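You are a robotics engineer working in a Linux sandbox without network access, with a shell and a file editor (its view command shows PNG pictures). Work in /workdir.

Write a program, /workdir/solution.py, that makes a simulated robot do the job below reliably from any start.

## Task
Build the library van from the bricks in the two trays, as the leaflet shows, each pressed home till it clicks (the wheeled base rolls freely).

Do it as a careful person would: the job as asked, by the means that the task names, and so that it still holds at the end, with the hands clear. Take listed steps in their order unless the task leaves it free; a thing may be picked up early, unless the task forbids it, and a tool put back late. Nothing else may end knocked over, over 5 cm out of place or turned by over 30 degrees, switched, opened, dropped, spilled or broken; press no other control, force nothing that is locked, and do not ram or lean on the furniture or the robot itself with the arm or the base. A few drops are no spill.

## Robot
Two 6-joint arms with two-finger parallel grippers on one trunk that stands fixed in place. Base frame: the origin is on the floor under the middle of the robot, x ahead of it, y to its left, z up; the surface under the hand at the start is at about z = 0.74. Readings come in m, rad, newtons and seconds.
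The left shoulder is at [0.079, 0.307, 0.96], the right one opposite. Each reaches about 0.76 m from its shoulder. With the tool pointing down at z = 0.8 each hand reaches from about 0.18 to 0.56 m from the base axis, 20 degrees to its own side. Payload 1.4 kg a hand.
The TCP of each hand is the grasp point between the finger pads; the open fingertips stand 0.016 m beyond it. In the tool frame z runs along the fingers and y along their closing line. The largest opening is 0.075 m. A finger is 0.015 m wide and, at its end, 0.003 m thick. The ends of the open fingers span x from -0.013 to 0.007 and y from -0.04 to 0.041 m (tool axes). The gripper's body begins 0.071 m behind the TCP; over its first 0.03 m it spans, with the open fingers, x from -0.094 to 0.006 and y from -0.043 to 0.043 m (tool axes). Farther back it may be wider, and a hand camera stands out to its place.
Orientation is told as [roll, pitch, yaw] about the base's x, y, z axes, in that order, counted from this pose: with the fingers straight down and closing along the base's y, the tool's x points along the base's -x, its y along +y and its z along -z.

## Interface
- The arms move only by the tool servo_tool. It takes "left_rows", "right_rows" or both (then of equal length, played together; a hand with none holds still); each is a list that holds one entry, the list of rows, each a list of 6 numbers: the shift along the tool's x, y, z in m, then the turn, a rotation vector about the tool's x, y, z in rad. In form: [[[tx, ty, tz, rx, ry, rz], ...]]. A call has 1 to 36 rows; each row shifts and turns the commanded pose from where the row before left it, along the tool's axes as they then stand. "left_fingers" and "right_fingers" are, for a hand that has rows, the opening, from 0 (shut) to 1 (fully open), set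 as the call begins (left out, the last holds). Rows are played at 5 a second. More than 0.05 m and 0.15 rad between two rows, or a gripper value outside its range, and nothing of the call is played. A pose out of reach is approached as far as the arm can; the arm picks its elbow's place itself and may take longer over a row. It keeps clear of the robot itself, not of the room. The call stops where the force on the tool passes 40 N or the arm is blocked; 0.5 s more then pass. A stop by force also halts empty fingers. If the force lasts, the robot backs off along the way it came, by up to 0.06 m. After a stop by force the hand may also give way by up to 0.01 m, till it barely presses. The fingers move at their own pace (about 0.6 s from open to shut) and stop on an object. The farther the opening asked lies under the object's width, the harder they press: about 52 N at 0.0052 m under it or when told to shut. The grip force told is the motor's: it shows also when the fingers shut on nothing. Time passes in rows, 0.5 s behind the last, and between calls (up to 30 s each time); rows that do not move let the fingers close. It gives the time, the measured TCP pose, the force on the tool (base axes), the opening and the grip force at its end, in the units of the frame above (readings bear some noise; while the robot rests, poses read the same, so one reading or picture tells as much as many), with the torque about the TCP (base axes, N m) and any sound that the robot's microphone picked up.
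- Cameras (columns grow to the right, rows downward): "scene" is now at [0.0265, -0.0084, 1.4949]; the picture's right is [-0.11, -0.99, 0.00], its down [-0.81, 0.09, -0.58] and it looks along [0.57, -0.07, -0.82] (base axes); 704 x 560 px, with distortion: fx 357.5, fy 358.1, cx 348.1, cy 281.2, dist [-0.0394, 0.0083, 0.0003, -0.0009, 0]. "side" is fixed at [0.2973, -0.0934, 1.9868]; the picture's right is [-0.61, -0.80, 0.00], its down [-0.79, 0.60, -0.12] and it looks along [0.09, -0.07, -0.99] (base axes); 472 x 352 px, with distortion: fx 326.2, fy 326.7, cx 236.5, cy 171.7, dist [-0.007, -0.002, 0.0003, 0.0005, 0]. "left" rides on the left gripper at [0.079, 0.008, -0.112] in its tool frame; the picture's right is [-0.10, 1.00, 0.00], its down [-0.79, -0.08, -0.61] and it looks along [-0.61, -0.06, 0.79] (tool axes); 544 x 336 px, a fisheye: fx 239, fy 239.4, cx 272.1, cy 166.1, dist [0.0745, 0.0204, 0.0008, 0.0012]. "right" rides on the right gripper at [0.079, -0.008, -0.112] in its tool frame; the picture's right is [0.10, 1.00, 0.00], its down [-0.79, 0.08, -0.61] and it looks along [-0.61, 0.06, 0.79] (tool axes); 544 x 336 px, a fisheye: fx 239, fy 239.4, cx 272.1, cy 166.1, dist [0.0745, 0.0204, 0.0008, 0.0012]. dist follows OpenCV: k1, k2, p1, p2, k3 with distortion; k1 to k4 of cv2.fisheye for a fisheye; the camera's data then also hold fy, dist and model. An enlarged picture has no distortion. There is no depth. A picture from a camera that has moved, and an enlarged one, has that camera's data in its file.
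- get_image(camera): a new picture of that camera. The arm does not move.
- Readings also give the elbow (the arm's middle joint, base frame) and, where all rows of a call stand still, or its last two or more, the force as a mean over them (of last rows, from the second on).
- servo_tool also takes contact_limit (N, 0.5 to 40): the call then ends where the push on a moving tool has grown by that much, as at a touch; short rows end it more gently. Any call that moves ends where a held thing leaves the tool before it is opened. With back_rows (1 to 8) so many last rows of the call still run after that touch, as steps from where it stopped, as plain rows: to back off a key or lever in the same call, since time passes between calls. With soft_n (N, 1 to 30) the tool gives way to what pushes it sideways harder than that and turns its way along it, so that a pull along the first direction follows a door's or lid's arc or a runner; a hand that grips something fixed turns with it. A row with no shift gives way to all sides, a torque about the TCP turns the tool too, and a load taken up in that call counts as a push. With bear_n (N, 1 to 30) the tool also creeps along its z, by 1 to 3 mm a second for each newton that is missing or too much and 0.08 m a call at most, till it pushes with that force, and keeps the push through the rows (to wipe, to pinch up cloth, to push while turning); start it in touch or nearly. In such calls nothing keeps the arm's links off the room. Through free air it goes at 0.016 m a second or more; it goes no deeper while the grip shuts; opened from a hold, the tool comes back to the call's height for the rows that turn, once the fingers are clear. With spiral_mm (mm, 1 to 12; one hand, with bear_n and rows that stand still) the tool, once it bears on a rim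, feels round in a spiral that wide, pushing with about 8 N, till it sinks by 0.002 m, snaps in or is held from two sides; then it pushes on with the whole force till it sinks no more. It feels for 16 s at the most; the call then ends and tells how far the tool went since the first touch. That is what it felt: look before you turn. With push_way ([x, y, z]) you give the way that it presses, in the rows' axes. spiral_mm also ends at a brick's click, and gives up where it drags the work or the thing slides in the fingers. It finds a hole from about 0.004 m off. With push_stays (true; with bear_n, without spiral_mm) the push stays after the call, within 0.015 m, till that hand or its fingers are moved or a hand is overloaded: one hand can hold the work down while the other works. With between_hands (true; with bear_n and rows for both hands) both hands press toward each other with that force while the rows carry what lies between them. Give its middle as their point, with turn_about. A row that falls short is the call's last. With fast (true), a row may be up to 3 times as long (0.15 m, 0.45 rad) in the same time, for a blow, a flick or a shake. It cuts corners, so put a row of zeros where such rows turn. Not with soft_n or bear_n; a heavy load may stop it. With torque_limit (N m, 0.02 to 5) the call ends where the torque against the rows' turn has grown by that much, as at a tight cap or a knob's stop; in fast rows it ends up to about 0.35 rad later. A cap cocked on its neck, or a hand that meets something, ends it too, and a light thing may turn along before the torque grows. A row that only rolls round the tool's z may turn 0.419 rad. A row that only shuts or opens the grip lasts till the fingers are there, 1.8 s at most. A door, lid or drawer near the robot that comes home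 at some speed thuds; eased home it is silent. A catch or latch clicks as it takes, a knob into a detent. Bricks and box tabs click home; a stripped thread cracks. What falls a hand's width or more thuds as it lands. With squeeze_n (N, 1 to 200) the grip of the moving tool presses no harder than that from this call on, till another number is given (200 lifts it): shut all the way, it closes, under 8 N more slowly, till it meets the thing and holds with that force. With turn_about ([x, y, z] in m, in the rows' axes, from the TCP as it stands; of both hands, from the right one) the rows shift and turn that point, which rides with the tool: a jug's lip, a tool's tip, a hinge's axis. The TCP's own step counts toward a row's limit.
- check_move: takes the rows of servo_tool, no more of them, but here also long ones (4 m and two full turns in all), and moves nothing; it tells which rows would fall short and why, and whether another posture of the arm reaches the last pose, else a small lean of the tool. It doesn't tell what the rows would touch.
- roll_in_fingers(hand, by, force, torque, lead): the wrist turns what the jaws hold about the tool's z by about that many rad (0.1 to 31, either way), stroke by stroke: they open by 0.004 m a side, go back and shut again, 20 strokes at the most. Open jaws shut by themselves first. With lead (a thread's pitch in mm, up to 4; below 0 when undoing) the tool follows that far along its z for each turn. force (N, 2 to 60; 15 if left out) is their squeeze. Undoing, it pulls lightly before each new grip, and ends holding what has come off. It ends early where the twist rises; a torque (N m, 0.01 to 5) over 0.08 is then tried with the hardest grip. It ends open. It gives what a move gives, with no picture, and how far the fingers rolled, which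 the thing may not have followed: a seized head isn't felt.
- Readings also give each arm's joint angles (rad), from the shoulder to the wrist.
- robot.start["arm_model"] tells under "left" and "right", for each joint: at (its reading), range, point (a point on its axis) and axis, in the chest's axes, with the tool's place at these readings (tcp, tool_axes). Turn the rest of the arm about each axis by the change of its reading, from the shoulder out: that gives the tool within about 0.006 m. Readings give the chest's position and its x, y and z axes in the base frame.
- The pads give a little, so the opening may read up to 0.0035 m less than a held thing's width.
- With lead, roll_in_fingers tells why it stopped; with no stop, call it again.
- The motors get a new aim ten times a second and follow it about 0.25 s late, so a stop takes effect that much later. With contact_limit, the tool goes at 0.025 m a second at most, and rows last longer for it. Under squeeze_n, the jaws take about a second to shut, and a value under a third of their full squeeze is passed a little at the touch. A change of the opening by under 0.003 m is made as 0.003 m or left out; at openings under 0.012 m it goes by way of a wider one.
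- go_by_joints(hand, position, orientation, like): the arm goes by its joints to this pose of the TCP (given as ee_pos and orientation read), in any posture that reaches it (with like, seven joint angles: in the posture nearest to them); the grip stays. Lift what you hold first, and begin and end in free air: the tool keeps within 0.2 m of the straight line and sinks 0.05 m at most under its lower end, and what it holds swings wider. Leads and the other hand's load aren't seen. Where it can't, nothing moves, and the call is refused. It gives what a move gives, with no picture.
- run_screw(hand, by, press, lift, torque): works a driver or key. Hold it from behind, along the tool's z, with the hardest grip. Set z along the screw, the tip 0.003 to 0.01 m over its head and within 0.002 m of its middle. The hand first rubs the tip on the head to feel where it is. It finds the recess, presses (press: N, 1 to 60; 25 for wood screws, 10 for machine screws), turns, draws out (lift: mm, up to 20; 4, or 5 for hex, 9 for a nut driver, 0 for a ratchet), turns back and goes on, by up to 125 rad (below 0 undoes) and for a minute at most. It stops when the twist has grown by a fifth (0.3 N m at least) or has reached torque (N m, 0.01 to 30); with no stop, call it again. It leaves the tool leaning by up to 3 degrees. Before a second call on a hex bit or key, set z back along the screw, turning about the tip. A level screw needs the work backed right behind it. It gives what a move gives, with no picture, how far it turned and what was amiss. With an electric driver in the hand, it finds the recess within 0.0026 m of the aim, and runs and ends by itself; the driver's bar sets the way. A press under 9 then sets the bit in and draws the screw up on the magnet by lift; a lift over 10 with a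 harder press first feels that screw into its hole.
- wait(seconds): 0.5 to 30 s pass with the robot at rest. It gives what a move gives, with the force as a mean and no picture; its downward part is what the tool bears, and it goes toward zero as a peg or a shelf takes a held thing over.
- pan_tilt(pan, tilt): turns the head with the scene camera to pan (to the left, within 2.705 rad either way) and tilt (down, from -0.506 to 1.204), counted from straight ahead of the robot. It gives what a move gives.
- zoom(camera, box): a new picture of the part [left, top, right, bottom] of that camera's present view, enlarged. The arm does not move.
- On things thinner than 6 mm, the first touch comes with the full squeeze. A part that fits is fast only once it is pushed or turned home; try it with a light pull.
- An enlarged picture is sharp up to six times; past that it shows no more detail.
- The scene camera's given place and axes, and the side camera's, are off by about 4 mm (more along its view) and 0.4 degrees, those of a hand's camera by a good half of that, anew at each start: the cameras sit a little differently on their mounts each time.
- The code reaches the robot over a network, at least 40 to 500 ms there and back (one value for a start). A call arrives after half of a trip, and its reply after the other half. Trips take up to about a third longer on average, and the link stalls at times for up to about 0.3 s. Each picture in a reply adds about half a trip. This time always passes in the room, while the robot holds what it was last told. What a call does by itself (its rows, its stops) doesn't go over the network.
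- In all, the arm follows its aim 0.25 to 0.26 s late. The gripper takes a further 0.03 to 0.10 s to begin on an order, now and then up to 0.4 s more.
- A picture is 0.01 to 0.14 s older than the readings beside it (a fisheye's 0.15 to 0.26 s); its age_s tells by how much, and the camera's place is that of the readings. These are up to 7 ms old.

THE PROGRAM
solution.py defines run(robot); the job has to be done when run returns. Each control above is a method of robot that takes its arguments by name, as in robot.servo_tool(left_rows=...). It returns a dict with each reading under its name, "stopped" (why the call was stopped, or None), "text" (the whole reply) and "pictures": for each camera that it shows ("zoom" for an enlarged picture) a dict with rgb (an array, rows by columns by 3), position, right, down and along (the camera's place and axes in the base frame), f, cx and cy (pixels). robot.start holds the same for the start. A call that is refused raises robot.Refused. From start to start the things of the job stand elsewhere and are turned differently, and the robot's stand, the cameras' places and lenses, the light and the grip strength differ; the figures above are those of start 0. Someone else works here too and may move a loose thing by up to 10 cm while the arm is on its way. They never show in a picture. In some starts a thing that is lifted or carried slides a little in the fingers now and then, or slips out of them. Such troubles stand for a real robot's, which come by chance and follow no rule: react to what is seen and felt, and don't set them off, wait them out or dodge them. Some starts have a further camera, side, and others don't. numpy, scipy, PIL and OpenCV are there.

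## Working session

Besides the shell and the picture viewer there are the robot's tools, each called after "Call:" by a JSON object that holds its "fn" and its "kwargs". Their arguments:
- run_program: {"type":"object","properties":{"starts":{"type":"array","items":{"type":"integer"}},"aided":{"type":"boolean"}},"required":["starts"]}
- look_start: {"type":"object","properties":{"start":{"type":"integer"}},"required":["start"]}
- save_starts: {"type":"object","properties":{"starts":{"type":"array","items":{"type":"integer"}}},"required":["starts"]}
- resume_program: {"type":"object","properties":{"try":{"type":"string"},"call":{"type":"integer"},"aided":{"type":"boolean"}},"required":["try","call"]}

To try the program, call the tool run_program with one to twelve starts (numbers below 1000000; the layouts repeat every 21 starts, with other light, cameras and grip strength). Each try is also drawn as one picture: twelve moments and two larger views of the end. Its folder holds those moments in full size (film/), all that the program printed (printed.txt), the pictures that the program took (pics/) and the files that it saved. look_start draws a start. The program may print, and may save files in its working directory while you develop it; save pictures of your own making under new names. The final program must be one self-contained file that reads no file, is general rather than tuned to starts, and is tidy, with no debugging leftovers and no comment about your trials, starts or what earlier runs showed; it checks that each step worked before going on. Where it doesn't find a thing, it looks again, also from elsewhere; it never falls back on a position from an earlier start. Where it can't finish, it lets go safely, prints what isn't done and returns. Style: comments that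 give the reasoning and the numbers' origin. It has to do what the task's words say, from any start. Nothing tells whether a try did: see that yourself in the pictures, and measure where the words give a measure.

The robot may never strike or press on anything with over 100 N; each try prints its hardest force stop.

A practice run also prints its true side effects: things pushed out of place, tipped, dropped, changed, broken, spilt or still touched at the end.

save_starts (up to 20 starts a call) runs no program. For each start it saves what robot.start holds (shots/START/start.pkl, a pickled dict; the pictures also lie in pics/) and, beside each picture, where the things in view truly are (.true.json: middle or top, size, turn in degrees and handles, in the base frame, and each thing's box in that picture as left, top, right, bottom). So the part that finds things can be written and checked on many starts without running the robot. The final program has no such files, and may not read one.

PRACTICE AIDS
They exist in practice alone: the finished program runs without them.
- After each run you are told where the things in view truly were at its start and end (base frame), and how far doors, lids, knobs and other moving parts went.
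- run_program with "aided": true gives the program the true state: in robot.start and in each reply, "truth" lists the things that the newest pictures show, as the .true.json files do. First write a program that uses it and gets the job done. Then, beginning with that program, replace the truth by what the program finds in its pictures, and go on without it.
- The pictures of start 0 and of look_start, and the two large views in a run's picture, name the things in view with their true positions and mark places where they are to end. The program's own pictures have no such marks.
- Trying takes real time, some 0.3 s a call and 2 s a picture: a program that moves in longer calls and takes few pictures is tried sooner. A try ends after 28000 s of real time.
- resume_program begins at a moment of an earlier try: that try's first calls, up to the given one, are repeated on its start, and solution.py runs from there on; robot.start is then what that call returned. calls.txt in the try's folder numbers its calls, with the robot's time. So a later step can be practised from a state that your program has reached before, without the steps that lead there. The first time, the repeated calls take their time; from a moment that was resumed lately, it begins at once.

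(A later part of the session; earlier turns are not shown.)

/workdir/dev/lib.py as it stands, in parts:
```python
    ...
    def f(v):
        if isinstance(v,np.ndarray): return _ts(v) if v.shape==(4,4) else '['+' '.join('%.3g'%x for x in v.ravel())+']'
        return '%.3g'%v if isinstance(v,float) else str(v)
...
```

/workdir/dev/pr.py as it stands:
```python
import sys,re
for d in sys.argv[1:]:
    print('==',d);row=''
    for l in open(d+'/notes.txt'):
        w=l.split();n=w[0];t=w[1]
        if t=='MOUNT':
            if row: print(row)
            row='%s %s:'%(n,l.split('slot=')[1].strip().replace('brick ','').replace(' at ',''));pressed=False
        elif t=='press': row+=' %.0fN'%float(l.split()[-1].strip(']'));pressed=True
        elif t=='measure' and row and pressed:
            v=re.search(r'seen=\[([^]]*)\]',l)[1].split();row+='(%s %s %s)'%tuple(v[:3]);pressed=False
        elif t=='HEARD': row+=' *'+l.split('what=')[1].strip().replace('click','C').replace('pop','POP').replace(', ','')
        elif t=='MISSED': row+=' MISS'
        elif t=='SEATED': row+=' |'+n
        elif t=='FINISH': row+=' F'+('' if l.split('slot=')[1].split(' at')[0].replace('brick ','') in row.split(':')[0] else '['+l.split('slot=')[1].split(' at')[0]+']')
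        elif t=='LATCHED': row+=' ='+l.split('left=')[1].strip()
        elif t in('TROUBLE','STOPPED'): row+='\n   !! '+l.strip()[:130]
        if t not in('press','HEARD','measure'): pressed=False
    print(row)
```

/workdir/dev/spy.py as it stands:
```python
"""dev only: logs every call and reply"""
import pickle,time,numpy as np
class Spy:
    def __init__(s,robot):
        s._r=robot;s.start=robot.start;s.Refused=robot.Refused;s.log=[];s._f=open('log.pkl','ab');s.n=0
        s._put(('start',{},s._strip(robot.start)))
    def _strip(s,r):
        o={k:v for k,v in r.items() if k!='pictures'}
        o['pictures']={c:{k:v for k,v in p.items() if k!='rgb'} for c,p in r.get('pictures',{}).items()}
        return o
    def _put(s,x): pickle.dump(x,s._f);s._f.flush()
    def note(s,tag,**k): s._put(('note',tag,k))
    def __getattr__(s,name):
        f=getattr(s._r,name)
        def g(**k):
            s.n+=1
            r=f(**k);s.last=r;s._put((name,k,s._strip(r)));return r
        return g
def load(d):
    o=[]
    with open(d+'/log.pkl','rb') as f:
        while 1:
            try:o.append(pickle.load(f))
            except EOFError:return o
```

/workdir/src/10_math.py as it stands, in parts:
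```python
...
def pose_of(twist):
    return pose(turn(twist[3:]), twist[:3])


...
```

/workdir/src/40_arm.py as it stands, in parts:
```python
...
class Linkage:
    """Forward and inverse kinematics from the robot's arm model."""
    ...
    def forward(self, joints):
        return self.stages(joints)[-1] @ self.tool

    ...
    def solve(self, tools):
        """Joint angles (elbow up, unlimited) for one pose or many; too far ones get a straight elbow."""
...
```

```bash
cd /workdir && awk '$1>=170 && $1<=290' runs/029_start29/notes.txt | cut -c1-200
```

```text
170 locate hand=left part=teal brick 2x4 score=0.561 miss=[-1.6 -0.3 -1.3 -0.1 0.1 -0.1]
170 ck real=358 cpu=28 mounted=1
170 PICK hand=left part=teal brick 2x4 cost=0.15 reach=0.498
170 travel hand=left route=1 room=20.8
173 locate hand=left part=teal brick 2x4 score=0.646 miss=[-0.1 3.7 0.4 0.1 -0.3 0.0]
175 locate hand=left part=teal brick 2x4 score=0.611 miss=[0.2 0.5 1.7 0.2 -0.1 -0.1]
175   above miss=[1.0 -0.5 -25.0 -0.2 0.4 -0.3] room=5.7
176   at grip miss=[1.6 -1.5 -1.7 0.3 0.4 -0.2] force=[0.8 -0.1 -0.9]
177   shut miss=[1.6 -1.5 -1.7 0.3 0.4 -0.2] force=[-0.1 -1 -1.3] opening=0.0627
179 hold score=0.546 miss=[-0.1 -0.1 -1.3 0.3 0.5 -0.1] opening=0.0627 hold=[-2.7 -0.0 25.9 -127.1 127.1 -0.5]
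179 MOUNT slot=teal brick 2x4 at (-2, 1)
179 travel hand=left route=2 room=20.4
181 hold score=0.578 miss=[-0.0 -0.1 0.3 0.0 0.1 0.1] opening=0.0627 hold=[-2.6 0.1 27.2 -127.3 127.1 -1.3]
182 locate hand=left part=black base score=0.48 miss=[-4.0 2.1 1.7 0.3 0.3 0.2]
184 measure seen=[0.1 5.1 31.2 1.0 -0.4 -0.6] scores=[0.594 0.555] van=[1.6 -0.8 -0.8 -0.1 -0.2 -0.3] force=[0 0.2 -1]
186 measure seen=[0.9 14.1 41.5 3.3 -0.3 -0.9] scores=[0.599 0.586] van=[1.2 -2.4 -2.1 -0.5 -0.1 -0.2] force=[-7.6 3.8 0.3]
188 measure seen=[3.8 4.3 25.7 0.6 -1.3 -1.3] scores=[0.6 0.546] van=[-2.4 2.5 2.5 0.5 0.3 0.1] force=[4.6 -2.2 0.3]
190 measure seen=[0.7 8.0 30.2 1.7 -0.5 -1.1] scores=[0.597 0.568] van=[1.8 -1.0 -0.3 -0.2 -0.3 -0.1] force=[-4.3 2.1 -1.1]
192 measure seen=[0.8 6.6 6.7 1.4 -0.6 -1.1] scores=[0.587 0.581] van=[-0.2 -0.3 0.1 -0.0 0.0 0.1] force=[-3.5 1.7 -1.8]
192   land at at=[0.9 5.4 3.8 1.0 -0.6 -1.1] promise=2.99e-22
194 measure seen=[-0.6 1.8 9.4 0.2 0.1 -0.2] scores=[0.559 0.578] van=[0.1 1.8 0.4 0.3 -0.0 0.1] force=[3.4 -1.7 -0.4]
194   land at at=[-0.5 -0.5 3.8 -0.5 0.0 -0.2] promise=0.0646
196 measure seen=[0.4 0.8 7.8 -0.0 -0.2 -0.2] scores=[0.574 0.579] van=[-0.3 -2.0 -1.0 -0.3 0.1 0.0] force=[-4.2 1.8 -2.2]
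196   land at at=[0.5 -0.9 3.8 -0.5 -0.3 -0.2] promise=0.0162
198 measure seen=[-0.2 3.3 6.8 0.5 -0.0 -0.2] scores=[0.563 0.584] van=[-0.0 1.5 1.0 0.2 -0.0 -0.0] force=[4.5 -1.6 -0.6]
198   land at at=[-0.1 2.0 3.8 0.1 -0.1 -0.2] promise=0.000386
200 measure seen=[0.0 0.1 5.2 -0.1 -0.1 -0.2] scores=[0.568 0.562] van=[-0.0 -0.3 0.1 -0.1 -0.0 -0.0] force=[-1.1 0.1 -1.8]
200   land at at=[0.1 -0.5 3.8 -0.3 -0.1 -0.2] promise=0.178
203 measure seen=[1.7 7.1 33.0 1.8 -1.0 -0.8] scores=[0.588 0.566] van=[0.6 -1.6 -1.9 -0.3 -0.1 -0.1] force=[-6.1 3.1 -1.4]
205 measure seen=[1.7 6.3 5.9 1.4 -1.0 -0.8] scores=[0.593 0.598] van=[-0.4 0.7 1.1 0.1 0.0 0.0] force=[-2.4 0.6 -0.9]
205   land at at=[1.8 5.4 3.8 1.1 -1.0 -0.8] promise=2.99e-22
207 measure seen=[-0.6 0.8 7.5 0.1 -0.2 -0.1] scores=[0.564 0.57] van=[-0.1 -0.6 -1.3 -0.1 0.1 0.1] force=[-5.5 3.9 -0.7]
207   land at at=[-0.5 -0.8 3.8 -0.4 -0.2 -0.1] promise=0.0218
209 measure seen=[0.1 3.0 9.9 0.6 -0.4 -0.1] scores=[0.574 0.585] van=[0.1 1.0 0.3 0.2 -0.0 -0.0] force=[-7.2 3.2 -1]
209   land at at=[0.2 0.5 3.8 -0.2 -0.5 -0.1] promise=0.657
211 measure seen=[-0.7 0.8 10.7 0.1 -0.2 -0.1] scores=[0.574 0.576] van=[0.0 0.2 -0.2 0.0 0.0 0.0] force=[-2.1 1.3 -0.1]
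211   land at at=[-0.6 -2.1 3.8 -0.8 -0.2 -0.1] promise=1.2e-05
213 measure seen=[-0.3 5.7 12.0 1.2 -0.3 -0.1] scores=[0.598 0.556] van=[0.1 -0.6 0.0 -0.1 -0.0 -0.0] force=[-6.7 3.2 -1.3]
213   land at at=[-0.1 2.3 3.8 0.2 -0.4 -0.1] promise=6.06e-06
215 measure seen=[-0.2 4.2 10.9 1.1 -0.4 -0.1] scores=[0.57 0.582] van=[-0.0 0.0 -0.1 -0.0 0.0 0.0] force=[-4.8 2.8 -0.7]
215   land at at=[-0.0 1.3 3.8 0.2 -0.5 -0.1] promise=0.0615
217 measure seen=[-0.3 5.9 13.4 1.3 -0.4 -0.1] scores=[0.597 0.546] van=[0.1 0.2 0.5 0.0 0.0 -0.0] force=[-5.1 2.1 -0.5]
217   land at at=[-0.1 2.1 3.8 0.1 -0.5 -0.1] promise=0.000234
219 measure seen=[-0.6 9.0 17.5 1.9 -0.3 -0.1] scores=[0.596 0.554] van=[1.2 -2.7 -2.5 -0.5 -0.1 -0.1] force=[-6.9 3.4 0.5]
219   land at at=[-0.3 3.6 3.8 0.2 -0.4 -0.1] promise=4.61e-14
221 measure seen=[-0.2 4.4 15.9 1.0 -0.4 -0.1] scores=[0.589 0.548] van=[-0.3 2.7 2.7 0.5 0.1 0.1] force=[-4.2 2.1 -0.3]
221   land at at=[0.1 -0.4 3.8 -0.6 -0.5 -0.1] promise=0.296
223 measure seen=[-0.4 6.5 16.1 1.4 -0.3 -0.1] scores=[0.596 0.554] van=[0.1 -0.3 -0.6 -0.1 -0.1 -0.0] force=[-5.5 2.6 -1.1]
223   land at at=[-0.1 1.6 3.8 -0.1 -0.5 -0.1] promise=0.0128
225 measure seen=[-0.4 6.6 16.2 1.5 -0.4 -0.1] scores=[0.596 0.547] van=[-0.1 1.5 0.9 0.2 0.0 0.0] force=[4.1 -2.5 0.9]
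225   land at at=[-0.1 1.6 3.8 -0.1 -0.5 -0.1] promise=0.0104
227 measure seen=[-0.4 7.1 17.4 1.5 -0.4 -0.1] scores=[0.601 0.555] van=[0.1 -2.3 -1.4 -0.3 -0.0 -0.0] force=[-7.8 3.6 -0.9]
227   land at at=[-0.1 1.7 3.8 -0.2 -0.5 -0.1] promise=0.00667
229 measure seen=[-0.4 6.6 18.9 1.5 -0.4 -0.1] scores=[0.602 0.552] van=[-0.1 2.1 1.1 0.3 0.0 0.0] force=[4.8 -2.3 0.8]
229   land at at=[-0.0 0.7 3.8 -0.4 -0.5 -0.1] promise=0.563
231 measure seen=[-0.2 4.3 18.8 0.9 -0.5 -0.1] scores=[0.587 0.551] van=[-0.0 -1.2 -1.0 -0.1 0.0 0.0] force=[-5.6 3.2 -1]
231   land at at=[0.2 -1.6 3.8 -1.0 -0.6 -0.1] promise=0.00163
233 measure seen=[-0.5 7.8 18.9 1.7 -0.4 -0.1] scores=[0.598 0.562] van=[0.1 0.4 0.0 0.0 -0.0 -0.0] force=[-2.6 1.8 -0.5]
233   land at at=[-0.1 1.9 3.8 -0.2 -0.5 -0.1] promise=0.00209
235 measure seen=[-0.3 5.9 19.5 1.3 -0.4 -0.1] scores=[0.604 0.545] van=[0.0 -0.5 -0.2 -0.1 0.0 0.0] force=[-5.3 3.2 -0.6]
235   land at at=[0.1 -0.2 3.8 -0.7 -0.6 -0.1] promise=0.499
237 measure seen=[-0.4 7.3 21.0 1.6 -0.4 -0.1] scores=[0.592 0.564] van=[0.0 0.3 0.3 0.0 -0.0 -0.0] force=[-1.7 1.7 0.5]
237   land at at=[-0.0 0.6 3.8 -0.6 -0.5 -0.1] promise=0.64
239   press n=27 force=[-1.8 0.8 28.2]
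240 measure seen=[1.4 3.7 -0.2 -0.5 -0.5 -0.3] scores=[0.561 0.2] van=[-3.2 -3.2 -2.9 -0.5 0.3 0.2] force=[-1.8 0.8 28.2]
243 measure seen=[-0.5 7.2 7.5 0.5 -0.0 -0.1] scores=[0.597 0.545] van=[1.4 0.2 1.5 0.0 -0.3 -0.2] force=[-8.2 2.9 0.4]
243 SEATED spot=[-0.0489 0.644] view=[-0.000256 -1]
246 locate hand=left part=black base score=0.397 miss=[-0.5 8.8 4.0 1.0 0.1 -0.1]
246 FINISH slot=teal brick 2x4 at (-2, 1) at=[0.0 0.0 39.5 127.3 -127.3 -0.0] opening=0.013
246 travel hand=left route=1 room=22
248 locate hand=left part=black base score=0.398 miss=[-0.3 -4.8 -2.2 -0.5 -0.2 0.0]
248   over miss=[-0.589 -1.08 -17.8]
250 locate hand=left part=black base score=0.396 miss=[-0.3 -2.3 -1.5 -0.4 0.2 -0.0]
250   over miss=[-6.75 -2.07 -19.4]
252 locate hand=left part=black base score=0.416 miss=[0.1 2.9 2.7 0.5 -0.1 0.1]
252   over miss=[3.01 0.922 -6.41]
254 locate hand=left part=black base score=0.418 miss=[-4.2 -1.2 -0.4 -0.2 -0.0 -0.0]
254   over miss=[2.93 -4.85 -6.32]
258   press n=27 force=[2.8 -1.5 30.3]
259   press n=30 force=[-3.4 1.7 30.7]
260   press n=33 force=[-4.9 2.4 33.6]
263 FINISH slot=teal brick 2x4 at (-2, 1) at=[16.0 8.0 39.5 127.3 -127.3 -0.0] opening=0.013
263 travel hand=left route=1 room=21.5
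265 locate hand=left part=black base score=0.399 miss=[-1.7 2.2 0.7 0.1 0.2 0.1]
265   over miss=[1.4 -1.34 -19.2]
267 locate hand=left part=black base score=0.259 miss=[2.5 -0.5 -1.9 0.2 -0.2 -0.1]
267   over miss=[4.71 2.4 -6.58]
269 locate hand=left part=black base score=0.166 miss=[0.7 -0.1 -0.0 0.0 -0.0 -0.1]
269 TROUBLE what=the black base is not where it was
269 ck real=565 cpu=40 mounted=2
271 travel hand=left route=1 room=26
281 SURVEY missing=[] lying=[]
281 FINISH slot=teal brick 2x4 at (-2, 1) at=[0.0 0.0 39.5 127.3 -127.3 -0.0] opening=0.013
281 travel hand=left route=1 room=22
283 locate hand=left part=black base score=0.401 miss=[-2.5 -2.1 -0.4 0.1 -0.1 0.7]
283   over miss=[-4.12 -4.4 -21.9]
285 locate hand=left part=black base score=0.43 miss=[3.2 -0.3 0.4 -0.1 -0.0 -0.3]
285   over miss=[6.46 3.1 -6.55]
287 locate hand=left part=black base score=0.409 miss=[-0.4 -0.5 -0.9 -0.1 -0.0 0.1]
287   over miss=[-4.94 1.05 -12]
289 locate hand=left part=black base score=0.419 miss=[0.5 0.7 1.1 0.2 -0.0 -0.1]
289   over miss=[0.805 -0.315 -9.42]
```

```bash
cd /workdir && python dev/pr.py runs/029_start42 runs/029_start53 | cut -c1-420
```

```text
== runs/029_start42

   !! 68 TROUBLE what=the teal brick 2x4 is not where it was
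116 teal 2x4(-2, 1): *C 28N(0.2 -0.1 0.2) |147 =0
185 teal 2x4(-2, -1): 29N(-0.0 0.3 0.0) |204 F *C 30N =0
245 teal 2x4(1, 0): 28N(0.1 -0.1 0.4) |272 F *C 27N =0
297 teal slope 2x4(3, 0): *C 28N(0.1 0.1 -0.0) |314 =0
343 red 1x2(-2.5, 0): 10N(-0.3 0.1 0.0) |370 F *C 10N =0
413 yellow 1x2(-1.5, 0): *C 10N(-0.0 -0.4 -0.2) |438 =0
470 blue 1x2(-0.5, 0): 11N(-0.1 -0.1 0.1) |513 F *C 12N =0
537 green 1x2(-2.5, 0): 9N(-0.5 -0.1 -0.4) |554 F *C 10N =0
577 purple 1x2(-1.5, 0): 10N(-0.1 -0.5 -0.1) |595 F *C 11N =0
636 orange 1x2(-0.5, 0): *C 10N(-0.1 -0.3 -0.2) |658 =0
671 white window 1x2(1, 1.5): *C 10N(-0.6 -0.3 0.2) |692 =0
705 white window 1x2(1, -1.5): 10N(-0.1 -0.5 -0.2) |724 F *C 11N =0
747 white window 1x4(-3.5, 0): *C 16N(-0.0 0.6 -0.4) |768 =0
793 white window 1x4(2.5, 0): 16N(0.1 -0.3 0.2) |813 F *C 19N =0
842 teal plate 2x4(-2, 1): 22N(-0.1 0.2 3.4) MISS *C 19N(-0.0 -0.5 -0.5) |885 =0
933 teal plate 2x4(-2, -1): 18N(0.2 -0.2 -0.2) |958 F *C 20N =0
1004 white plate 3x4(1.5, 0): *C 26N(-0.0 0.1 -0.2) |1026 =0
1065 yellow slope 2x2(-3, 0): 17N(-0.0 -0.1 0.9) |1080 F *C 10N =0
1127 yellow slope 2x2(-1, 0): 16N(-0.5 -0.2 -0.5) |1155 F *C 16N =0
1208 orange round 1x1(1.5, -0.5): 8N(0.1 0.4 3.2) 12N(0.1 0.4 3.1) 16N(0.1 0.4 3.1) MISS 8N(0.1 0.4 3.0) 12N(0.1 0.4 3.0) 16N(0.1 0.4 3.0) MISS 7N(1.0 0.3 -1.0) |1263 F *C 8N =0
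== runs/029_start53

   !! 34 TROUBLE what=the purple brick 1x2 is not where it was
104 teal 2x4(-2, -1): *C 26N(0.3 0.1 -0.3) |130 =0
143 teal 2x4(-2, 1): *C 26N(-0.0 0.2 -0.1) |164 =0
187 teal 2x4(1, 0): 25N(-0.1 -0.3 -0.0) |216 F *C 26N =0
246 teal slope 2x4(3, 0): *C 25N(0.3 -0.0 -0.4) |275 =0
308 red 1x2(-2.5, 0): 12N(-0.2 0.1 3.3) MISS *C 6N(0.0 0.4 0.0) |351 =0
370 yellow 1x2(-1.5, 0): 8N(0.1 -0.7 -0.5) |386 F *C 12N =0
   !! 404 TROUBLE what=the blue brick 1x2 has to be taken in another way
   !! 406 TROUBLE what=the blue brick 1x2 has to be taken in another way
   !! 408 TROUBLE what=the blue brick 1x2 has to be taken in another way
   !! 410 TROUBLE what=the blue brick 1x2 has to be taken in another way
442 blue 1x2(-0.5, 0): 7N(0.3 -0.8 -0.7) |466 F *C 11N =0
492 green 1x2(-2.5, 0): 11N(-0.4 -0.1 3.4) MISS *C 7N(-0.1 0.7 -0.7) |537 =0
555 purple 1x2(-1.5, 0): 9N(0.2 -0.7 -0.3) |576 F *C 11N =0
600 orange 1x2(-0.5, 0): 10N(0.2 -0.9 -0.8) |630 F *C 11N =0
653 white window 1x2(1, -1.5): 11N(-0.1 -0.1 4.5) MISS 11N(0.3 0.1 4.1) MISS 11N(0.2 0.4 3.9) MISS 8N(0.3 -0.4 0.0) |722 F *C 12N =0
753 white window 1x2(1, 1.5): *C 8N(0.3 -0.2 -0.4) |778 =0
791 white window 1x4(-3.5, 0): *C 14N(-0.0 0.6 -0.9) |812 =0
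827 white window 1x4(2.5, 0): 13N(0.2 -0.5 -0.1) |852 *C =0
880 teal plate 2x4(-2, -1): 16N(-0.0 0.4 -0.3) |913 F *C 18N =0
973 teal plate 2x4(-2, 1): *C 16N(-0.2 0.2 -0.3) |998 =0
1010 white plate 3x4(1.5, 0): *C 25N(0.0 -0.0 -0.2) |1028 =0
1059 yellow slope 2x2(-3, 0): *C 14N(-0.6 -0.1 -0.6) |1078 =0
1109 yellow slope 2x2(-1, 0): 16N(-0.5 -0.0 -0.2) |1128 F *C 18N =0
   !! 1167 TROUBLE what=the orange round 1x1 has to be taken in another way
1179 orange round 1x1(1.5, -0.5): 9N(-0.1 -0.5 3.1) 11N(-0.0 -0.5 3.1) 14N(-0.1 -0.5 3.1) MISS 8N(-0.3 -0.5 3.0) 12N(-0.4 -0.5 2.9) 14N(-0.3 -0.5 3.0) MISS *C 3N(-1.0 -0.1 -1.1) |1257 =0
```

```bash
cd /workdir && cat > dev/j1.py <<'E'
import sys; sys.path.insert(0,'/workdir/dev')
from lib import *
from spy import load
d,hand,a,b=sys.argv[1],sys.argv[2],int(sys.argv[3]),int(sys.argv[4])
L=[x for x in load('/workdir/runs/'+d) if x[0]!='note']
st=L[0][2];link=Linkage(st,hand);prev=None
for n,(name,k,r) in enumerate(L):
    if hand+'_joint angles' not in r: continue
    q=np.array(r[hand+'_joint angles'])[JOINTS]
    if a<=n<=b and name=='servo_tool' and hand+'_rows' in k:
        T=link.forward(prev);aims=[]
        for row in k[hand+'_rows'][0]:
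            T=T@pose_of(np.array(row));aims.append(link.solve(T)-prev)
        aims=np.array(aims)*1e3
        np.set_printoptions(precision=1)
        print(n,'min',aims.min(0),'max',aims.max(0),'pre',aims[-2],'end',aims[-1],'moved',(q-prev)*1e3)
    prev=q
E
python dev/j1.py 029_start29 left 190 238; python - <<'E'
import sys; sys.path.insert(0,'/workdir/dev')
from spy import load
L=[x for x in load('/workdir/runs/029_start29') if x[0]!='note']
print(L[193][2]['text'])
E
```

```text
191 min [ -0.3   0.8  19.7 -95.8  -0.   -0.3] max [  1.3  31.6  86.  -20.6   2.    1.8] pre [  1.3  31.6  86.  -95.8   0.    1.8] end [  1.2   4.8  72.6 -82.5   2.   -0.3] moved [  0.   7.  80. -82.   0.   2.]
193 min [ -0.4  -0.5  -0.1  -2.3 -24.9  -0.1] max [-0.   0.   3.9 32.  23.9 32.3] pre [-0.   0.  -0.1 32.  23.9 32.3] end [-0.4 -0.5  3.9 18.8 10.5 20.8] moved [ -2.   0. -11.  24.  12.  16.]
195 min [ -2.    0.  -11.2 -31.9 -37.   -2.4] max [-0.   0.1 -0.  14.1 11.9 -0. ] pre [-0.1  0.  -0.  14.1 11.9 -0. ] end [ -2.    0.1 -11.2   1.   -1.6  -2.4] moved [ 0.  0. 13. -3. -3.  0.]
197 min [ -0.1   0.   -0.  -37.3 -33.7  -0.1] max [-0.1  0.  12.9  8.8 15.1 -0. ] pre [-0.1  0.  -0.   8.8 15.1 -0.1] end [-0.1  0.  12.9 -4.4  1.7 -0.1] moved [  0.   0.  -4. -11.   2.   0.]
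199 min [ -0.1  -0.   -4.  -30.5  -0.   -0.1] max [-0.1  0.  -0.  15.6  0.  -0.1] pre [-0.1  0.  -0.  15.6 -0.  -0.1] end [-0.1 -0.  -4.   2.4  0.  -0.1] moved [0. 0. 9. 4. 0. 0.]
201 min [ -4.  -39.4 -90.7  20.1   0.   -3.7] max [ -0.8 -13.3 -12.3 108.3   0.1  -0.7] pre [ -4.  -39.4 -90.7 108.3   0.1  -3.7] end [ -2.2 -13.3 -76.5  94.9   0.   -1.2] moved [  -1.  -10. -110.  115.    0.   -2.]
202 min [-30.1 -46.1  -0.3 -55.9 -51.7 -46.1] max [12.3 27.7 37.5  0.2 -3.  -2.1] pre [ 12.3  27.7  37.5 -55.9  -3.   -2.1] end [  3.8   1.2  23.6 -42.5 -16.4 -13.6] moved [  1. -12.  47. -56. -20. -12.]
204 min [  -0.8    1.8   18.2 -106.1   -2.7   -0.2] max [  1.9  34.3  91.4 -20.3   0.    2.4] pre [   1.9   34.3   91.4 -106.1    0.     2.4] end [ -0.8   7.5  78.2 -92.9  -2.7   1.1] moved [  0.  17.  70. -85.   0.   0.]
206 min [ -0.5   0.   -4.   -1.2 -21.6 -19.8] max [-0.1  6.1 -0.  36.4 27.3 24.2] pre [-0.1  0.  -0.  36.4 27.3 24.2] end [-0.5  6.1 -4.  23.2 13.9 12.7] moved [ 0. -2.  2. 22. 18. 14.]
208 min [ -0.1  -2.   -0.  -34.5 -35.1  -0.2] max [-0.1  0.   1.9 11.8 13.7  0.5] pre [-0.1  0.  -0.  11.8 13.7 -0. ] end [-0.1 -2.   1.9 -1.4  0.3  0.5] moved [  0.   0. -13.   2.  -5.   0.]
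210 min [ -0.1   0.  -13.2 -28.4 -35.7  -0.1] max [-0.1  0.1 -0.  17.9 13.1 -0. ] pre [-0.1  0.  -0.  17.9 13.1 -0.1] end [ -0.1   0.1 -13.2   4.7  -0.3  -0.1] moved [-1.  0. -1.  9.  5. -2.]
212 min [ -1.1   0.   -1.1 -36.8 -36.5  -2.1] max [-0.   0.1 -0.   9.3 12.4 -0. ] pre [-0.1  0.  -0.   9.3 12.4 -0. ] end [-1.1  0.  -1.1 -3.9 -1.  -2.1] moved [ 0. -2. -6. -9. -4.  0.]
214 min [ -0.1  -2.   -6.  -26.3  -0.2  -0.1] max [-0.1  0.  -0.  19.9 -0.  -0. ] pre [-0.1  0.  -0.  19.9 -0.  -0.1] end [-0.1 -2.  -6.   6.6 -0.2 -0.1] moved [1. 0. 6. 0. 0. 2.]
216 min [ -0.1   0.   -0.  -33.1  -0.   -0.1] max [ 0.9  0.1  5.9 13.1  0.1  1.9] pre [-0.1  0.  -0.  13.1 -0.  -0.1] end [ 0.9  0.1  5.9 -0.1 -0.   1.9] moved [  0.   2. -14.   7.   0.   0.]
218 min [ -0.1   0.  -14.2 -24.   -0.   -0.1] max [-0.1  2.1 -0.3 22.2 -0.  -0.1] pre [-0.1  0.  -0.3 22.2 -0.  -0.1] end [ -0.1   2.1 -14.2   9.1  -0.   -0.1] moved [ 2. -3. -4.  2.  0.  0.]
220 min [ -0.1  -3.1  -3.9 -24.   -0.   -0.1] max [ 1.9  0.  -0.  22.2  0.  -0.1] pre [-0.1  0.  -0.  22.2 -0.  -0.1] end [ 1.9 -3.1 -3.9  8.9  0.  -0.1] moved [-2.  1. -3. 12.  0.  0.]
222 min [ -2.1   0.   -3.1 -35.2  -0.   -0.1] max [-0.1  1.  -0.  11.1 -0.  -0.1] pre [-0.1  0.  -0.  11.1 -0.  -0.1] end [-2.1  1.  -3.1 -2.2 -0.  -0.1] moved [ 0.  0.  0. -7.  0.  0.]
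224 min [ -0.1   0.   -0.  -31.4  -0.   -0.1] max [-0.1  0.  -0.  14.8 -0.  -0.1] pre [-0.1  0.  -0.  14.8 -0.  -0.1] end [-0.1  0.  -0.   1.6 -0.  -0.1] moved [ 0.  2. -5.  0.  0. -2.]
226 min [ -0.1   0.   -5.1 -31.4  -0.1  -2.1] max [-0.  2. -0. 15.  0. -0.] pre [-0.1  0.  -0.  15.   0.  -0.1] end [-0.1  2.  -5.1  1.7 -0.  -2.1] moved [ 0. -3.  3.  3.  0.  2.]
228 min [ -0.1  -3.   -0.  -29.2  -0.   -0.1] max [-0.   0.   2.9 17.1  0.1  1.9] pre [-0.   0.  -0.  17.1 -0.  -0. ] end [-0.1 -3.   2.9  3.8 -0.   1.9] moved [  0.   1. -12.   7.   0.   0.]
230 min [ -0.1   0.  -12.1 -30.   -0.   -0.1] max [-0.1  1.1 -0.  16.4 -0.  -0.1] pre [-0.1  0.  -0.  16.4 -0.  -0.1] end [ -0.1   1.1 -12.1   3.1  -0.   -0.1] moved [-1. -1.  7.  6.  0. -2.]
232 min [ -1.1  -1.   -0.  -36.4  -0.1  -2.1] max [-0.   0.   7.   9.9  0.  -0. ] pre [-0.1  0.  -0.   9.9  0.  -0.1] end [-1.1 -1.   7.  -3.4  0.  -2.1] moved [  1.   0.  -4. -11.   0.   0.]
234 min [ -0.1  -0.   -4.  -30.4  -0.   -0.1] max [ 0.9  0.  -0.  16.   0.  -0.1] pre [-0.1  0.  -0.  16.  -0.  -0.1] end [ 0.9 -0.  -4.   2.7  0.  -0.1] moved [0. 0. 0. 9. 0. 2.]
236 min [ -0.1   0.   -0.  -32.2  -0.   -0.1] max [-0.1  0.  -0.  14.1  0.1  1.9] pre [-0.1  0.  -0.  14.1 -0.  -0.1] end [-0.1  0.  -0.   0.8 -0.   1.9] moved [ 0.  0. -8.  2.  0.  0.]
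238 min [-0.1 10.4 -0.8  0.1 -0.  -0.1] max [-0.1 72.6 -0.2  0.5  0.  -0.1] pre [-0.1 72.6 -0.8  0.5  0.  -0.1] end [-0.1 72.6 -0.8  0.5  0.  -0.1] moved [ 0. 43. -6.  0.  0. -2.]
time: 451.5
left_ee_pos: [0.4816, 0.0836, 0.8084]
left_orientation: [-0.023, -0.029, -0.524]
left_contact_force: [3.4, -1.7, -0.4]
left_torque: [-0.01, 0.01, -0.03]
left_grip_width: 0.0627
left_grasp_force: 54.8
left_joint angles: [0.469, 1.136, 0.0, 0.757, 1.218, 1.546, -0.052]
left_elbow: [0.2909, 0.182, 1.0711]
right_ee_pos: [0.2938, -0.4311, 1.0575]
right_orientation: [0.0, -0.342, -0.515]
right_contact_force: [1.5, -0.9, 1.7]
right_torque: [-0.05, 0.01, 0.0]
right_grip_width: 0.0448
right_grasp_force: 0.1
right_joint angles: [-0.511, -0.119, 0.0, 1.621, 1.297, 1.573, 0.003]
right_elbow: [0.0502, -0.294, 1.2218]
left joints allow a turn about the tool's z of: [2.094, -2.094]
chest position: [0.0001, 0.0, 0.9601]
chest axes: [[1.0, 0.0, 0.0], [0.0, 1.0, 0.0], [0.0, 0.0, 1.0]]
head pan, tilt: [-0.002, 1.002]
```

```bash
cd /workdir && python - <<'E'
import sys; sys.path.insert(0,'/workdir/dev')
from spy import load
L=[x for x in load('/workdir/runs/029_start29') if x[0]!='note']
for n in list(range(100,150))+list(range(168,215)):
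    name,k,r=L[n]
    if 'left_joint angles' in r: print(n,name,r.get('time'),r['left_joint angles'],r['left_contact_force'],r['right_joint angles'],r['right_contact_force'],[x for x in k if 'rows' in x])
print(L[192][2]['text'])
E
```

```text
100 servo_tool 241.0 [-0.513, -0.112, 0.0, 1.632, 1.295, 1.546, -0.01] [0.1, 0.6, 0.6] [0.592, 0.749, 0.0, 1.672, 0.646, 1.349, -1.457] [0.7, 0.3, 0.2] ['right_rows']
101 servo_tool 244.1 [-0.513, -0.112, 0.0, 1.632, 1.295, 1.546, -0.01] [0.3, 1.4, 1.3] [0.552, 0.665, 0.0, 1.623, 0.787, 1.349, -1.487] [-0.6, -0.1, -0.3] ['right_rows']
103 servo_tool 251.8 [-0.513, -0.112, 0.0, 1.632, 1.295, 1.546, -0.01] [0.6, 1.6, 0.5] [-0.511, -0.119, 0.0, 1.62, 1.297, 1.573, 0.003] [1.7, 0.5, 1.3] ['right_rows']
104 servo_tool 259.8 [0.92, 1.038, 0.0, 0.923, 1.15, 1.58, -1.698] [-1.0, -0.1, 0.4] [-0.511, -0.119, 0.0, 1.621, 1.297, 1.573, 0.003] [1.8, -0.5, 2.9] ['left_rows']
106 servo_tool 263.6 [0.909, 1.098, 0.0, 0.892, 1.121, 1.552, -1.677] [-4.2, 6.2, -1.0] [-0.511, -0.119, 0.0, 1.621, 1.297, 1.573, 0.003] [1.4, -0.4, 1.5] ['left_rows']
108 servo_tool 267.3 [0.915, 1.098, 0.0, 0.901, 1.11, 1.557, -1.681] [-2.0, 3.3, 0.3] [-0.511, -0.119, 0.0, 1.621, 1.297, 1.573, 0.003] [0.7, -1.3, 3.0] ['left_rows']
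110 servo_tool 271.1 [0.916, 1.091, 0.0, 0.892, 1.108, 1.562, -1.682] [-5.1, 6.1, -0.2] [-0.511, -0.119, 0.0, 1.621, 1.297, 1.573, 0.003] [1.0, -1.0, 2.9] ['left_rows']
112 servo_tool 274.7 [0.915, 1.11, 0.0, 0.887, 1.121, 1.559, -1.686] [-2.3, 4.1, -0.2] [-0.511, -0.119, 0.0, 1.621, 1.297, 1.573, 0.003] [1.8, 0.6, 3.0] ['left_rows']
114 servo_tool 278.5 [0.913, 1.096, 0.0, 0.906, 1.101, 1.557, -1.681] [-2.0, 2.4, 0.4] [-0.511, -0.119, 0.0, 1.621, 1.297, 1.573, 0.003] [1.6, -0.4, 1.9] ['left_rows']
116 servo_tool 282.1 [0.915, 1.14, 0.0, 0.934, 1.056, 1.557, -1.681] [-2.9, 2.7, -1.1] [-0.511, -0.119, 0.0, 1.621, 1.297, 1.573, 0.003] [1.6, -0.2, 2.4] ['left_rows']
117 servo_tool 284.7 [0.916, 1.133, 0.0, 0.93, 1.016, 1.557, -1.681] [4.7, -6.0, 0.4] [-0.511, -0.119, 0.0, 1.621, 1.297, 1.573, 0.003] [1.7, -0.8, 2.1] ['left_rows']
118 servo_tool 287.2 [0.915, 1.121, 0.0, 0.948, 1.035, 1.557, -1.686] [-4.0, 3.7, -1.1] [-0.511, -0.119, 0.0, 1.621, 1.297, 1.573, 0.003] [0.8, -0.5, 1.5] ['left_rows']
119 servo_tool 289.1 [0.916, 1.121, 0.0, 0.948, 1.035, 1.557, -1.684] [-1.8, 2.3, -0.1] [-0.511, -0.119, 0.0, 1.621, 1.297, 1.573, 0.003] [2.1, -0.1, 2.4] ['left_rows']
120 servo_tool 291.7 [0.911, 1.084, 0.0, 0.899, 1.129, 1.557, -1.686] [1.0, -0.8, -0.7] [-0.511, -0.119, 0.0, 1.621, 1.297, 1.573, 0.003] [1.5, -0.1, 2.1] ['left_rows']
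122 servo_tool 300.4 [0.463, 0.927, 0.0, 1.082, 1.107, 1.555, -0.044] [-5.2, 1.7, -1.4] [-0.511, -0.119, 0.0, 1.621, 1.297, 1.573, 0.003] [2.2, -0.8, 3.1] ['left_rows']
125 servo_tool 305.2 [0.478, 0.915, 0.0, 1.134, 1.03, 1.543, -0.066] [-5.3, 3.1, -1.4] [-0.511, -0.119, 0.0, 1.621, 1.297, 1.573, 0.003] [1.9, 0.3, 3.1] ['left_rows']
127 servo_tool 309.1 [0.471, 0.906, 0.0, 1.154, 1.011, 1.541, -0.061] [-2.8, 2.5, -0.4] [-0.511, -0.119, 0.0, 1.621, 1.297, 1.573, 0.003] [1.6, 0.0, 2.4] ['left_rows']
129 servo_tool 312.4 [0.471, 0.922, 0.0, 1.171, 0.972, 1.539, -0.059] [-0.7, 1.0, -0.5] [-0.511, -0.119, 0.0, 1.621, 1.297, 1.573, 0.003] [2.0, 0.0, 2.2] ['left_rows']
131 servo_tool 316.4 [0.468, 0.92, 0.0, 1.171, 0.995, 1.55, -0.054] [0.0, 1.1, -0.7] [-0.511, -0.119, 0.0, 1.621, 1.297, 1.573, 0.003] [2.5, -0.1, 2.2] ['left_rows']
133 servo_tool 320.3 [0.468, 0.92, 0.0, 1.171, 0.993, 1.553, -0.054] [3.5, -1.0, -0.2] [-0.511, -0.119, 0.0, 1.621, 1.297, 1.573, 0.003] [2.1, -1.4, 2.9] ['left_rows']
135 servo_tool 324.2 [0.468, 0.92, 0.0, 1.18, 0.988, 1.553, -0.054] [0.7, -0.8, -0.8] [-0.511, -0.119, 0.0, 1.621, 1.297, 1.573, 0.003] [1.8, -0.3, 2.5] ['left_rows']
137 servo_tool 328.1 [0.468, 0.92, 0.0, 1.18, 0.988, 1.557, -0.054] [-1.2, -0.1, -1.0] [-0.511, -0.119, 0.0, 1.621, 1.297, 1.573, 0.003] [1.5, -0.7, 2.0] ['left_rows']
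139 servo_tool 332.1 [0.469, 0.92, 0.0, 1.18, 0.988, 1.555, -0.054] [-3.3, 1.9, -0.1] [-0.511, -0.119, 0.0, 1.621, 1.297, 1.573, 0.003] [1.4, -0.8, 2.4] ['left_rows']
141 servo_tool 335.6 [0.468, 0.932, 0.0, 1.18, 0.988, 1.553, -0.054] [-3.8, 1.6, 1.6] [-0.511, -0.119, 0.0, 1.621, 1.297, 1.573, 0.003] [1.1, -0.6, 2.5] ['left_rows']
142 servo_tool 338.1 [0.469, 0.951, 0.0, 1.183, 0.972, 1.553, -0.052] [-0.2, -0.3, 24.8] [-0.511, -0.119, 0.0, 1.621, 1.297, 1.573, 0.003] [1.1, -0.7, 1.3] ['left_rows']
144 servo_tool 340.8 [0.468, 0.942, 0.0, 1.18, 0.977, 1.553, -0.054] [0.0, -0.8, 7.8] [-0.511, -0.119, 0.0, 1.621, 1.297, 1.573, 0.003] [1.0, -0.2, 2.4] ['left_rows']
145 servo_tool 342.6 [0.468, 0.941, 0.0, 1.178, 0.983, 1.553, -0.054] [-2.5, 1.0, 1.3] [-0.511, -0.119, 0.0, 1.621, 1.297, 1.573, 0.003] [1.9, 0.3, 2.8] ['left_rows']
147 servo_tool 345.5 [0.468, 0.941, 0.0, 1.178, 0.983, 1.553, -0.054] [-2.7, 0.5, -0.2] [-0.511, -0.119, 0.0, 1.621, 1.297, 1.573, 0.003] [1.9, -0.9, 1.9] ['left_rows']
148 servo_tool 348.4 [0.463, 0.887, 0.0, 1.096, 1.131, 1.553, -0.056] [2.2, -0.5, 0.5] [-0.511, -0.119, 0.0, 1.621, 1.297, 1.573, 0.003] [2.4, -0.3, 2.3] ['left_rows']
168 servo_tool 391.4 [-0.127, 1.007, 0.0, 1.157, 0.881, 1.136, -1.414] [3.3, 0.7, 0.1] [-0.511, -0.119, 0.0, 1.621, 1.297, 1.573, 0.003] [1.3, -1.2, 3.1] ['left_rows']
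169 servo_tool 394.3 [-0.164, 0.944, 0.0, 1.114, 1.011, 1.136, -1.459] [0.3, 1.2, -1.2] [-0.511, -0.119, 0.0, 1.621, 1.297, 1.573, 0.003] [1.4, 0.3, 2.7] ['left_rows']
171 servo_tool 403.4 [-0.14, 0.944, 0.0, 1.07, 1.084, 1.534, 1.426] [-9.1, -2.1, 0.1] [-0.511, -0.119, 0.0, 1.621, 1.297, 1.573, 0.003] [1.3, 0.6, 2.6] ['left_rows']
172 servo_tool 406.2 [-0.145, 0.944, 0.0, 1.065, 1.091, 1.567, 1.7] [1.8, 1.1, 0.5] [-0.511, -0.119, 0.0, 1.621, 1.297, 1.573, 0.003] [1.0, 1.1, 1.7] ['left_rows']
174 servo_tool 410.1 [-0.148, 0.979, 0.0, 1.124, 0.997, 1.562, 1.696] [5.2, 0.6, -0.5] [-0.511, -0.119, 0.0, 1.621, 1.297, 1.573, 0.003] [1.1, -0.4, 1.8] ['left_rows']
176 servo_tool 413.7 [-0.147, 1.011, 0.0, 1.159, 0.92, 1.562, 1.696] [0.8, -0.1, -0.9] [-0.511, -0.119, 0.0, 1.621, 1.297, 1.573, 0.003] [2.0, -0.3, 2.1] ['left_rows']
177 servo_tool 415.7 [-0.147, 1.011, 0.0, 1.159, 0.92, 1.562, 1.696] [-0.1, -1.0, -1.3] [-0.511, -0.119, 0.0, 1.621, 1.297, 1.573, 0.003] [1.8, -0.7, 2.5] ['left_rows']
178 servo_tool 418.3 [-0.148, 0.967, 0.0, 1.122, 1.005, 1.562, 1.696] [6.1, 0.2, -0.8] [-0.511, -0.119, 0.0, 1.621, 1.297, 1.573, 0.003] [2.4, -0.2, 2.2] ['left_rows']
180 servo_tool 427.3 [0.475, 1.143, 0.0, 0.641, 1.374, 1.541, -0.049] [3.9, -1.7, -1.2] [-0.511, -0.119, 0.0, 1.621, 1.297, 1.573, 0.003] [1.9, -0.1, 2.7] ['left_rows']
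183 servo_tool 432.1 [0.469, 1.131, 0.0, 0.681, 1.29, 1.538, -0.061] [0.0, 0.2, -1.0] [-0.511, -0.119, 0.0, 1.621, 1.297, 1.573, 0.003] [1.1, -0.2, 2.0] ['left_rows']
185 servo_tool 436.0 [0.473, 1.121, 0.0, 0.665, 1.285, 1.534, -0.066] [-7.6, 3.8, 0.3] [-0.511, -0.119, 0.0, 1.621, 1.297, 1.573, 0.003] [2.3, 1.1, 1.7] ['left_rows']
187 servo_tool 439.9 [0.471, 1.143, 0.0, 0.679, 1.288, 1.522, -0.072] [4.6, -2.2, 0.3] [-0.511, -0.119, 0.0, 1.621, 1.297, 1.573, 0.003] [1.0, -0.9, 2.7] ['left_rows']
189 servo_tool 443.9 [0.471, 1.129, 0.0, 0.688, 1.276, 1.534, -0.07] [-4.3, 2.1, -1.1] [-0.511, -0.119, 0.0, 1.621, 1.297, 1.573, 0.003] [2.5, -0.1, 2.8] ['left_rows']
191 servo_tool 447.6 [0.471, 1.136, 0.0, 0.768, 1.194, 1.534, -0.068] [-3.5, 1.7, -1.8] [-0.511, -0.119, 0.0, 1.621, 1.297, 1.573, 0.003] [2.2, -0.3, 3.3] ['left_rows']
193 servo_tool 451.5 [0.469, 1.136, 0.0, 0.757, 1.218, 1.546, -0.052] [3.4, -1.7, -0.4] [-0.511, -0.119, 0.0, 1.621, 1.297, 1.573, 0.003] [1.5, -0.9, 1.7] ['left_rows']
195 servo_tool 455.5 [0.469, 1.136, 0.0, 0.77, 1.215, 1.543, -0.052] [-4.2, 1.8, -2.2] [-0.511, -0.119, 0.0, 1.621, 1.297, 1.573, 0.003] [0.5, -0.7, 2.8] ['left_rows']
197 servo_tool 459.5 [0.469, 1.136, 0.0, 0.766, 1.204, 1.545, -0.052] [4.5, -1.6, -0.6] [-0.511, -0.119, 0.0, 1.621, 1.297, 1.573, 0.003] [0.9, -0.2, 2.7] ['left_rows']
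199 servo_tool 463.4 [0.469, 1.136, 0.0, 0.775, 1.208, 1.545, -0.052] [-1.1, 0.1, -1.8] [-0.511, -0.119, 0.0, 1.621, 1.297, 1.573, 0.003] [1.3, -0.3, 1.9] ['left_rows']
201 servo_tool 466.9 [0.468, 1.126, 0.0, 0.665, 1.323, 1.545, -0.054] [-2.3, 1.1, -0.8] [-0.511, -0.119, 0.0, 1.621, 1.297, 1.573, 0.003] [1.0, 0.5, 2.6] ['left_rows']
202 servo_tool 470.0 [0.469, 1.114, 0.0, 0.712, 1.267, 1.525, -0.066] [-6.1, 3.1, -1.4] [-0.511, -0.119, 0.0, 1.621, 1.297, 1.573, 0.003] [2.2, 0.0, 2.0] ['left_rows']
204 servo_tool 474.0 [0.469, 1.131, 0.0, 0.782, 1.182, 1.525, -0.066] [-2.4, 0.6, -0.9] [-0.511, -0.119, 0.0, 1.621, 1.297, 1.573, 0.003] [1.7, -0.3, 2.8] ['left_rows']
206 servo_tool 478.0 [0.469, 1.129, 0.0, 0.784, 1.204, 1.543, -0.052] [-5.5, 3.9, -0.7] [-0.511, -0.119, 0.0, 1.621, 1.297, 1.573, 0.003] [1.1, 0.2, 2.5] ['left_rows']
208 servo_tool 481.9 [0.469, 1.129, 0.0, 0.771, 1.206, 1.538, -0.052] [-7.2, 3.2, -1.0] [-0.511, -0.119, 0.0, 1.621, 1.297, 1.573, 0.003] [1.6, -0.6, 1.2] ['left_rows']
210 servo_tool 485.9 [0.468, 1.129, 0.0, 0.77, 1.215, 1.543, -0.054] [-2.1, 1.3, -0.1] [-0.511, -0.119, 0.0, 1.621, 1.297, 1.573, 0.003] [1.1, 0.0, 2.6] ['left_rows']
212 servo_tool 489.9 [0.468, 1.127, 0.0, 0.764, 1.206, 1.539, -0.054] [-6.7, 3.2, -1.3] [-0.511, -0.119, 0.0, 1.621, 1.297, 1.573, 0.003] [1.7, -0.3, 2.0] ['left_rows']
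214 servo_tool 493.9 [0.469, 1.127, 0.0, 0.77, 1.206, 1.539, -0.052] [-4.8, 2.8, -0.7] [-0.511, -0.119, 0.0, 1.621, 1.297, 1.573, 0.003] [1.7, -0.1, 2.0] ['left_rows']
4.10 times; it has an f, cx and cy of its own
```

```bash
cd /workdir && cat > dev/j2.py <<'E'
import sys,glob; sys.path.insert(0,'/workdir/dev')
from lib import *
from spy import load
for d in sorted(glob.glob('/workdir/runs/02[6-9]_*')):
    try: L=[x for x in load(d) if x[0]!='note']
    except Exception as e: continue
    for hand in('left','right'):
        rows=[];prev=None
        for n,(name,k,r) in enumerate(L):
            if hand+'_joint angles' not in r: continue
            q=np.array(r[hand+'_joint angles'])[JOINTS];F=np.array(r[hand+'_contact_force'])
            if name=='servo_tool' and hand+'_rows' in k and abs(F[2])<3.5:
                rows.append((q[2],np.hypot(*F[:2])))
        rows=np.array(rows)
        if len(rows)<30: continue
        o=[]
        for lo,hi in((0,.8),(.8,1.0),(1.0,1.2),(1.2,1.4),(1.4,1.6),(1.6,1.9),(1.9,3)):
            m=(rows[:,0]>=lo)&(rows[:,0]<hi)
            o.append('%4.1f(%3d)'%(np.sqrt((rows[m,1]**2).mean()),m.sum()) if m.sum()>2 else '    -    ')
        print(d[-12:],hand[0],*o)
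E
python dev/j2.py; grep -h SITE runs/029*/notes.txt
```

```text
s/027_start3 l  3.7( 12)     -         -         -      3.8(  3)  1.5( 38)  1.9(  7)
s/027_start3 r     -         -         -      1.9(  9)  1.4( 40)  1.5( 68)     -    
/029_start27 l  4.0( 44)  4.3( 24)  3.7( 19)  2.5( 16)  2.0( 71)  1.6(315)  1.3( 67)
/029_start27 r     -      2.8(  4)  3.8(  7)  2.4( 24)  1.4( 11)  1.3( 15)  1.3( 10)
/029_start29 l  5.6( 71)  4.2(772)  3.9( 53)  2.3( 53)  1.9(  7)  2.0(103)     -    
/029_start42 l  5.2( 22)  2.9( 10)  3.2( 25)  2.8( 18)  3.2(  7)  1.4( 41)     -    
/029_start42 r  4.7(  8)  4.3( 15)  2.4( 57)  1.8( 77)  1.6(125)  1.4(269)  1.1( 14)
/029_start44 l     -         -      3.5( 15)     -         -      2.1( 26)  1.1( 13)
/029_start52 l  4.2( 14)  4.0( 23)  2.4( 22)  2.1( 36)  1.9( 62)  1.5(258)  1.3( 14)
/029_start52 r  4.5( 20)  4.5(  5)  3.0( 14)  2.2( 11)  1.5( 21)  1.7( 34)  1.5(  4)
/029_start53 l  4.7(  3)  3.9( 17)  3.1( 24)  2.5(  8)  1.4(  5)  1.4( 20)  1.4( 10)
/029_start53 r  5.5( 26)  3.4( 10)  3.0( 11)  2.3( 42)  2.2( 23)  1.6(148)  1.6(322)
/029_start54 l     -      5.6(  8)     -      3.1(  9)  1.2( 10)  1.4( 11)     -    
/029_start54 r  4.6( 36)  4.0( 12)  3.9( 25)  2.2( 29)  1.9( 70)  1.7(224)  1.9( 21)
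/029_start56 l     -      3.6( 14)  2.8( 16)  2.3(  5)     -      1.5(  7)  1.3( 21)
/029_start56 r  4.9( 16)  3.8( 12)  2.4(  9)  2.8( 22)  1.6( 92)  1.5(259)  1.3( 34)
/029_start58 l  3.0(  4)  5.0(  7)  3.6( 15)  2.7(  9)  2.3( 13)  1.1( 12)  1.2( 13)
/029_start58 r  5.6( 41)  3.5( 29)  3.9( 24)  2.7( 23)  2.0(138)  1.8(289)  1.4(166)
/029_start61 l  6.0(  6)  3.4( 10)  1.6( 11)  1.7(  6)  2.6( 28)  1.5( 21)  1.8( 12)
/029_start61 r  6.3(  9)  2.9( 23)  2.9( 14)  1.5( 11)  1.8(179)  1.5(369)  1.7( 29)
14 SITE hand=left site=[390.0 120.0 740.0 0.0 0.0 61.4] reach=0.376
14 SITE hand=left site=[450.0 70.0 740.0 0.0 0.0 59.5] reach=0.453
14 SITE hand=right site=[390.0 -160.0 740.0 0.0 0.0 113.0] reach=0.358
14 SITE hand=left site=[350.0 70.0 740.0 0.0 0.0 51.6] reach=0.37
14 SITE hand=left site=[400.0 120.0 740.0 0.0 0.0 62.1] reach=0.385
14 SITE hand=right site=[340.0 -160.0 740.0 0.0 0.0 116.6] reach=0.313
14 SITE hand=right site=[400.0 -130.0 740.0 0.0 0.0 116.6] reach=0.38
14 SITE hand=right site=[390.0 -160.0 740.0 0.0 0.0 113.0] reach=0.358
14 SITE hand=right site=[390.0 -180.0 740.0 0.0 0.0 110.0] reach=0.351
14 SITE hand=right site=[390.0 -160.0 740.0 0.0 0.0 113.0] reach=0.358
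```

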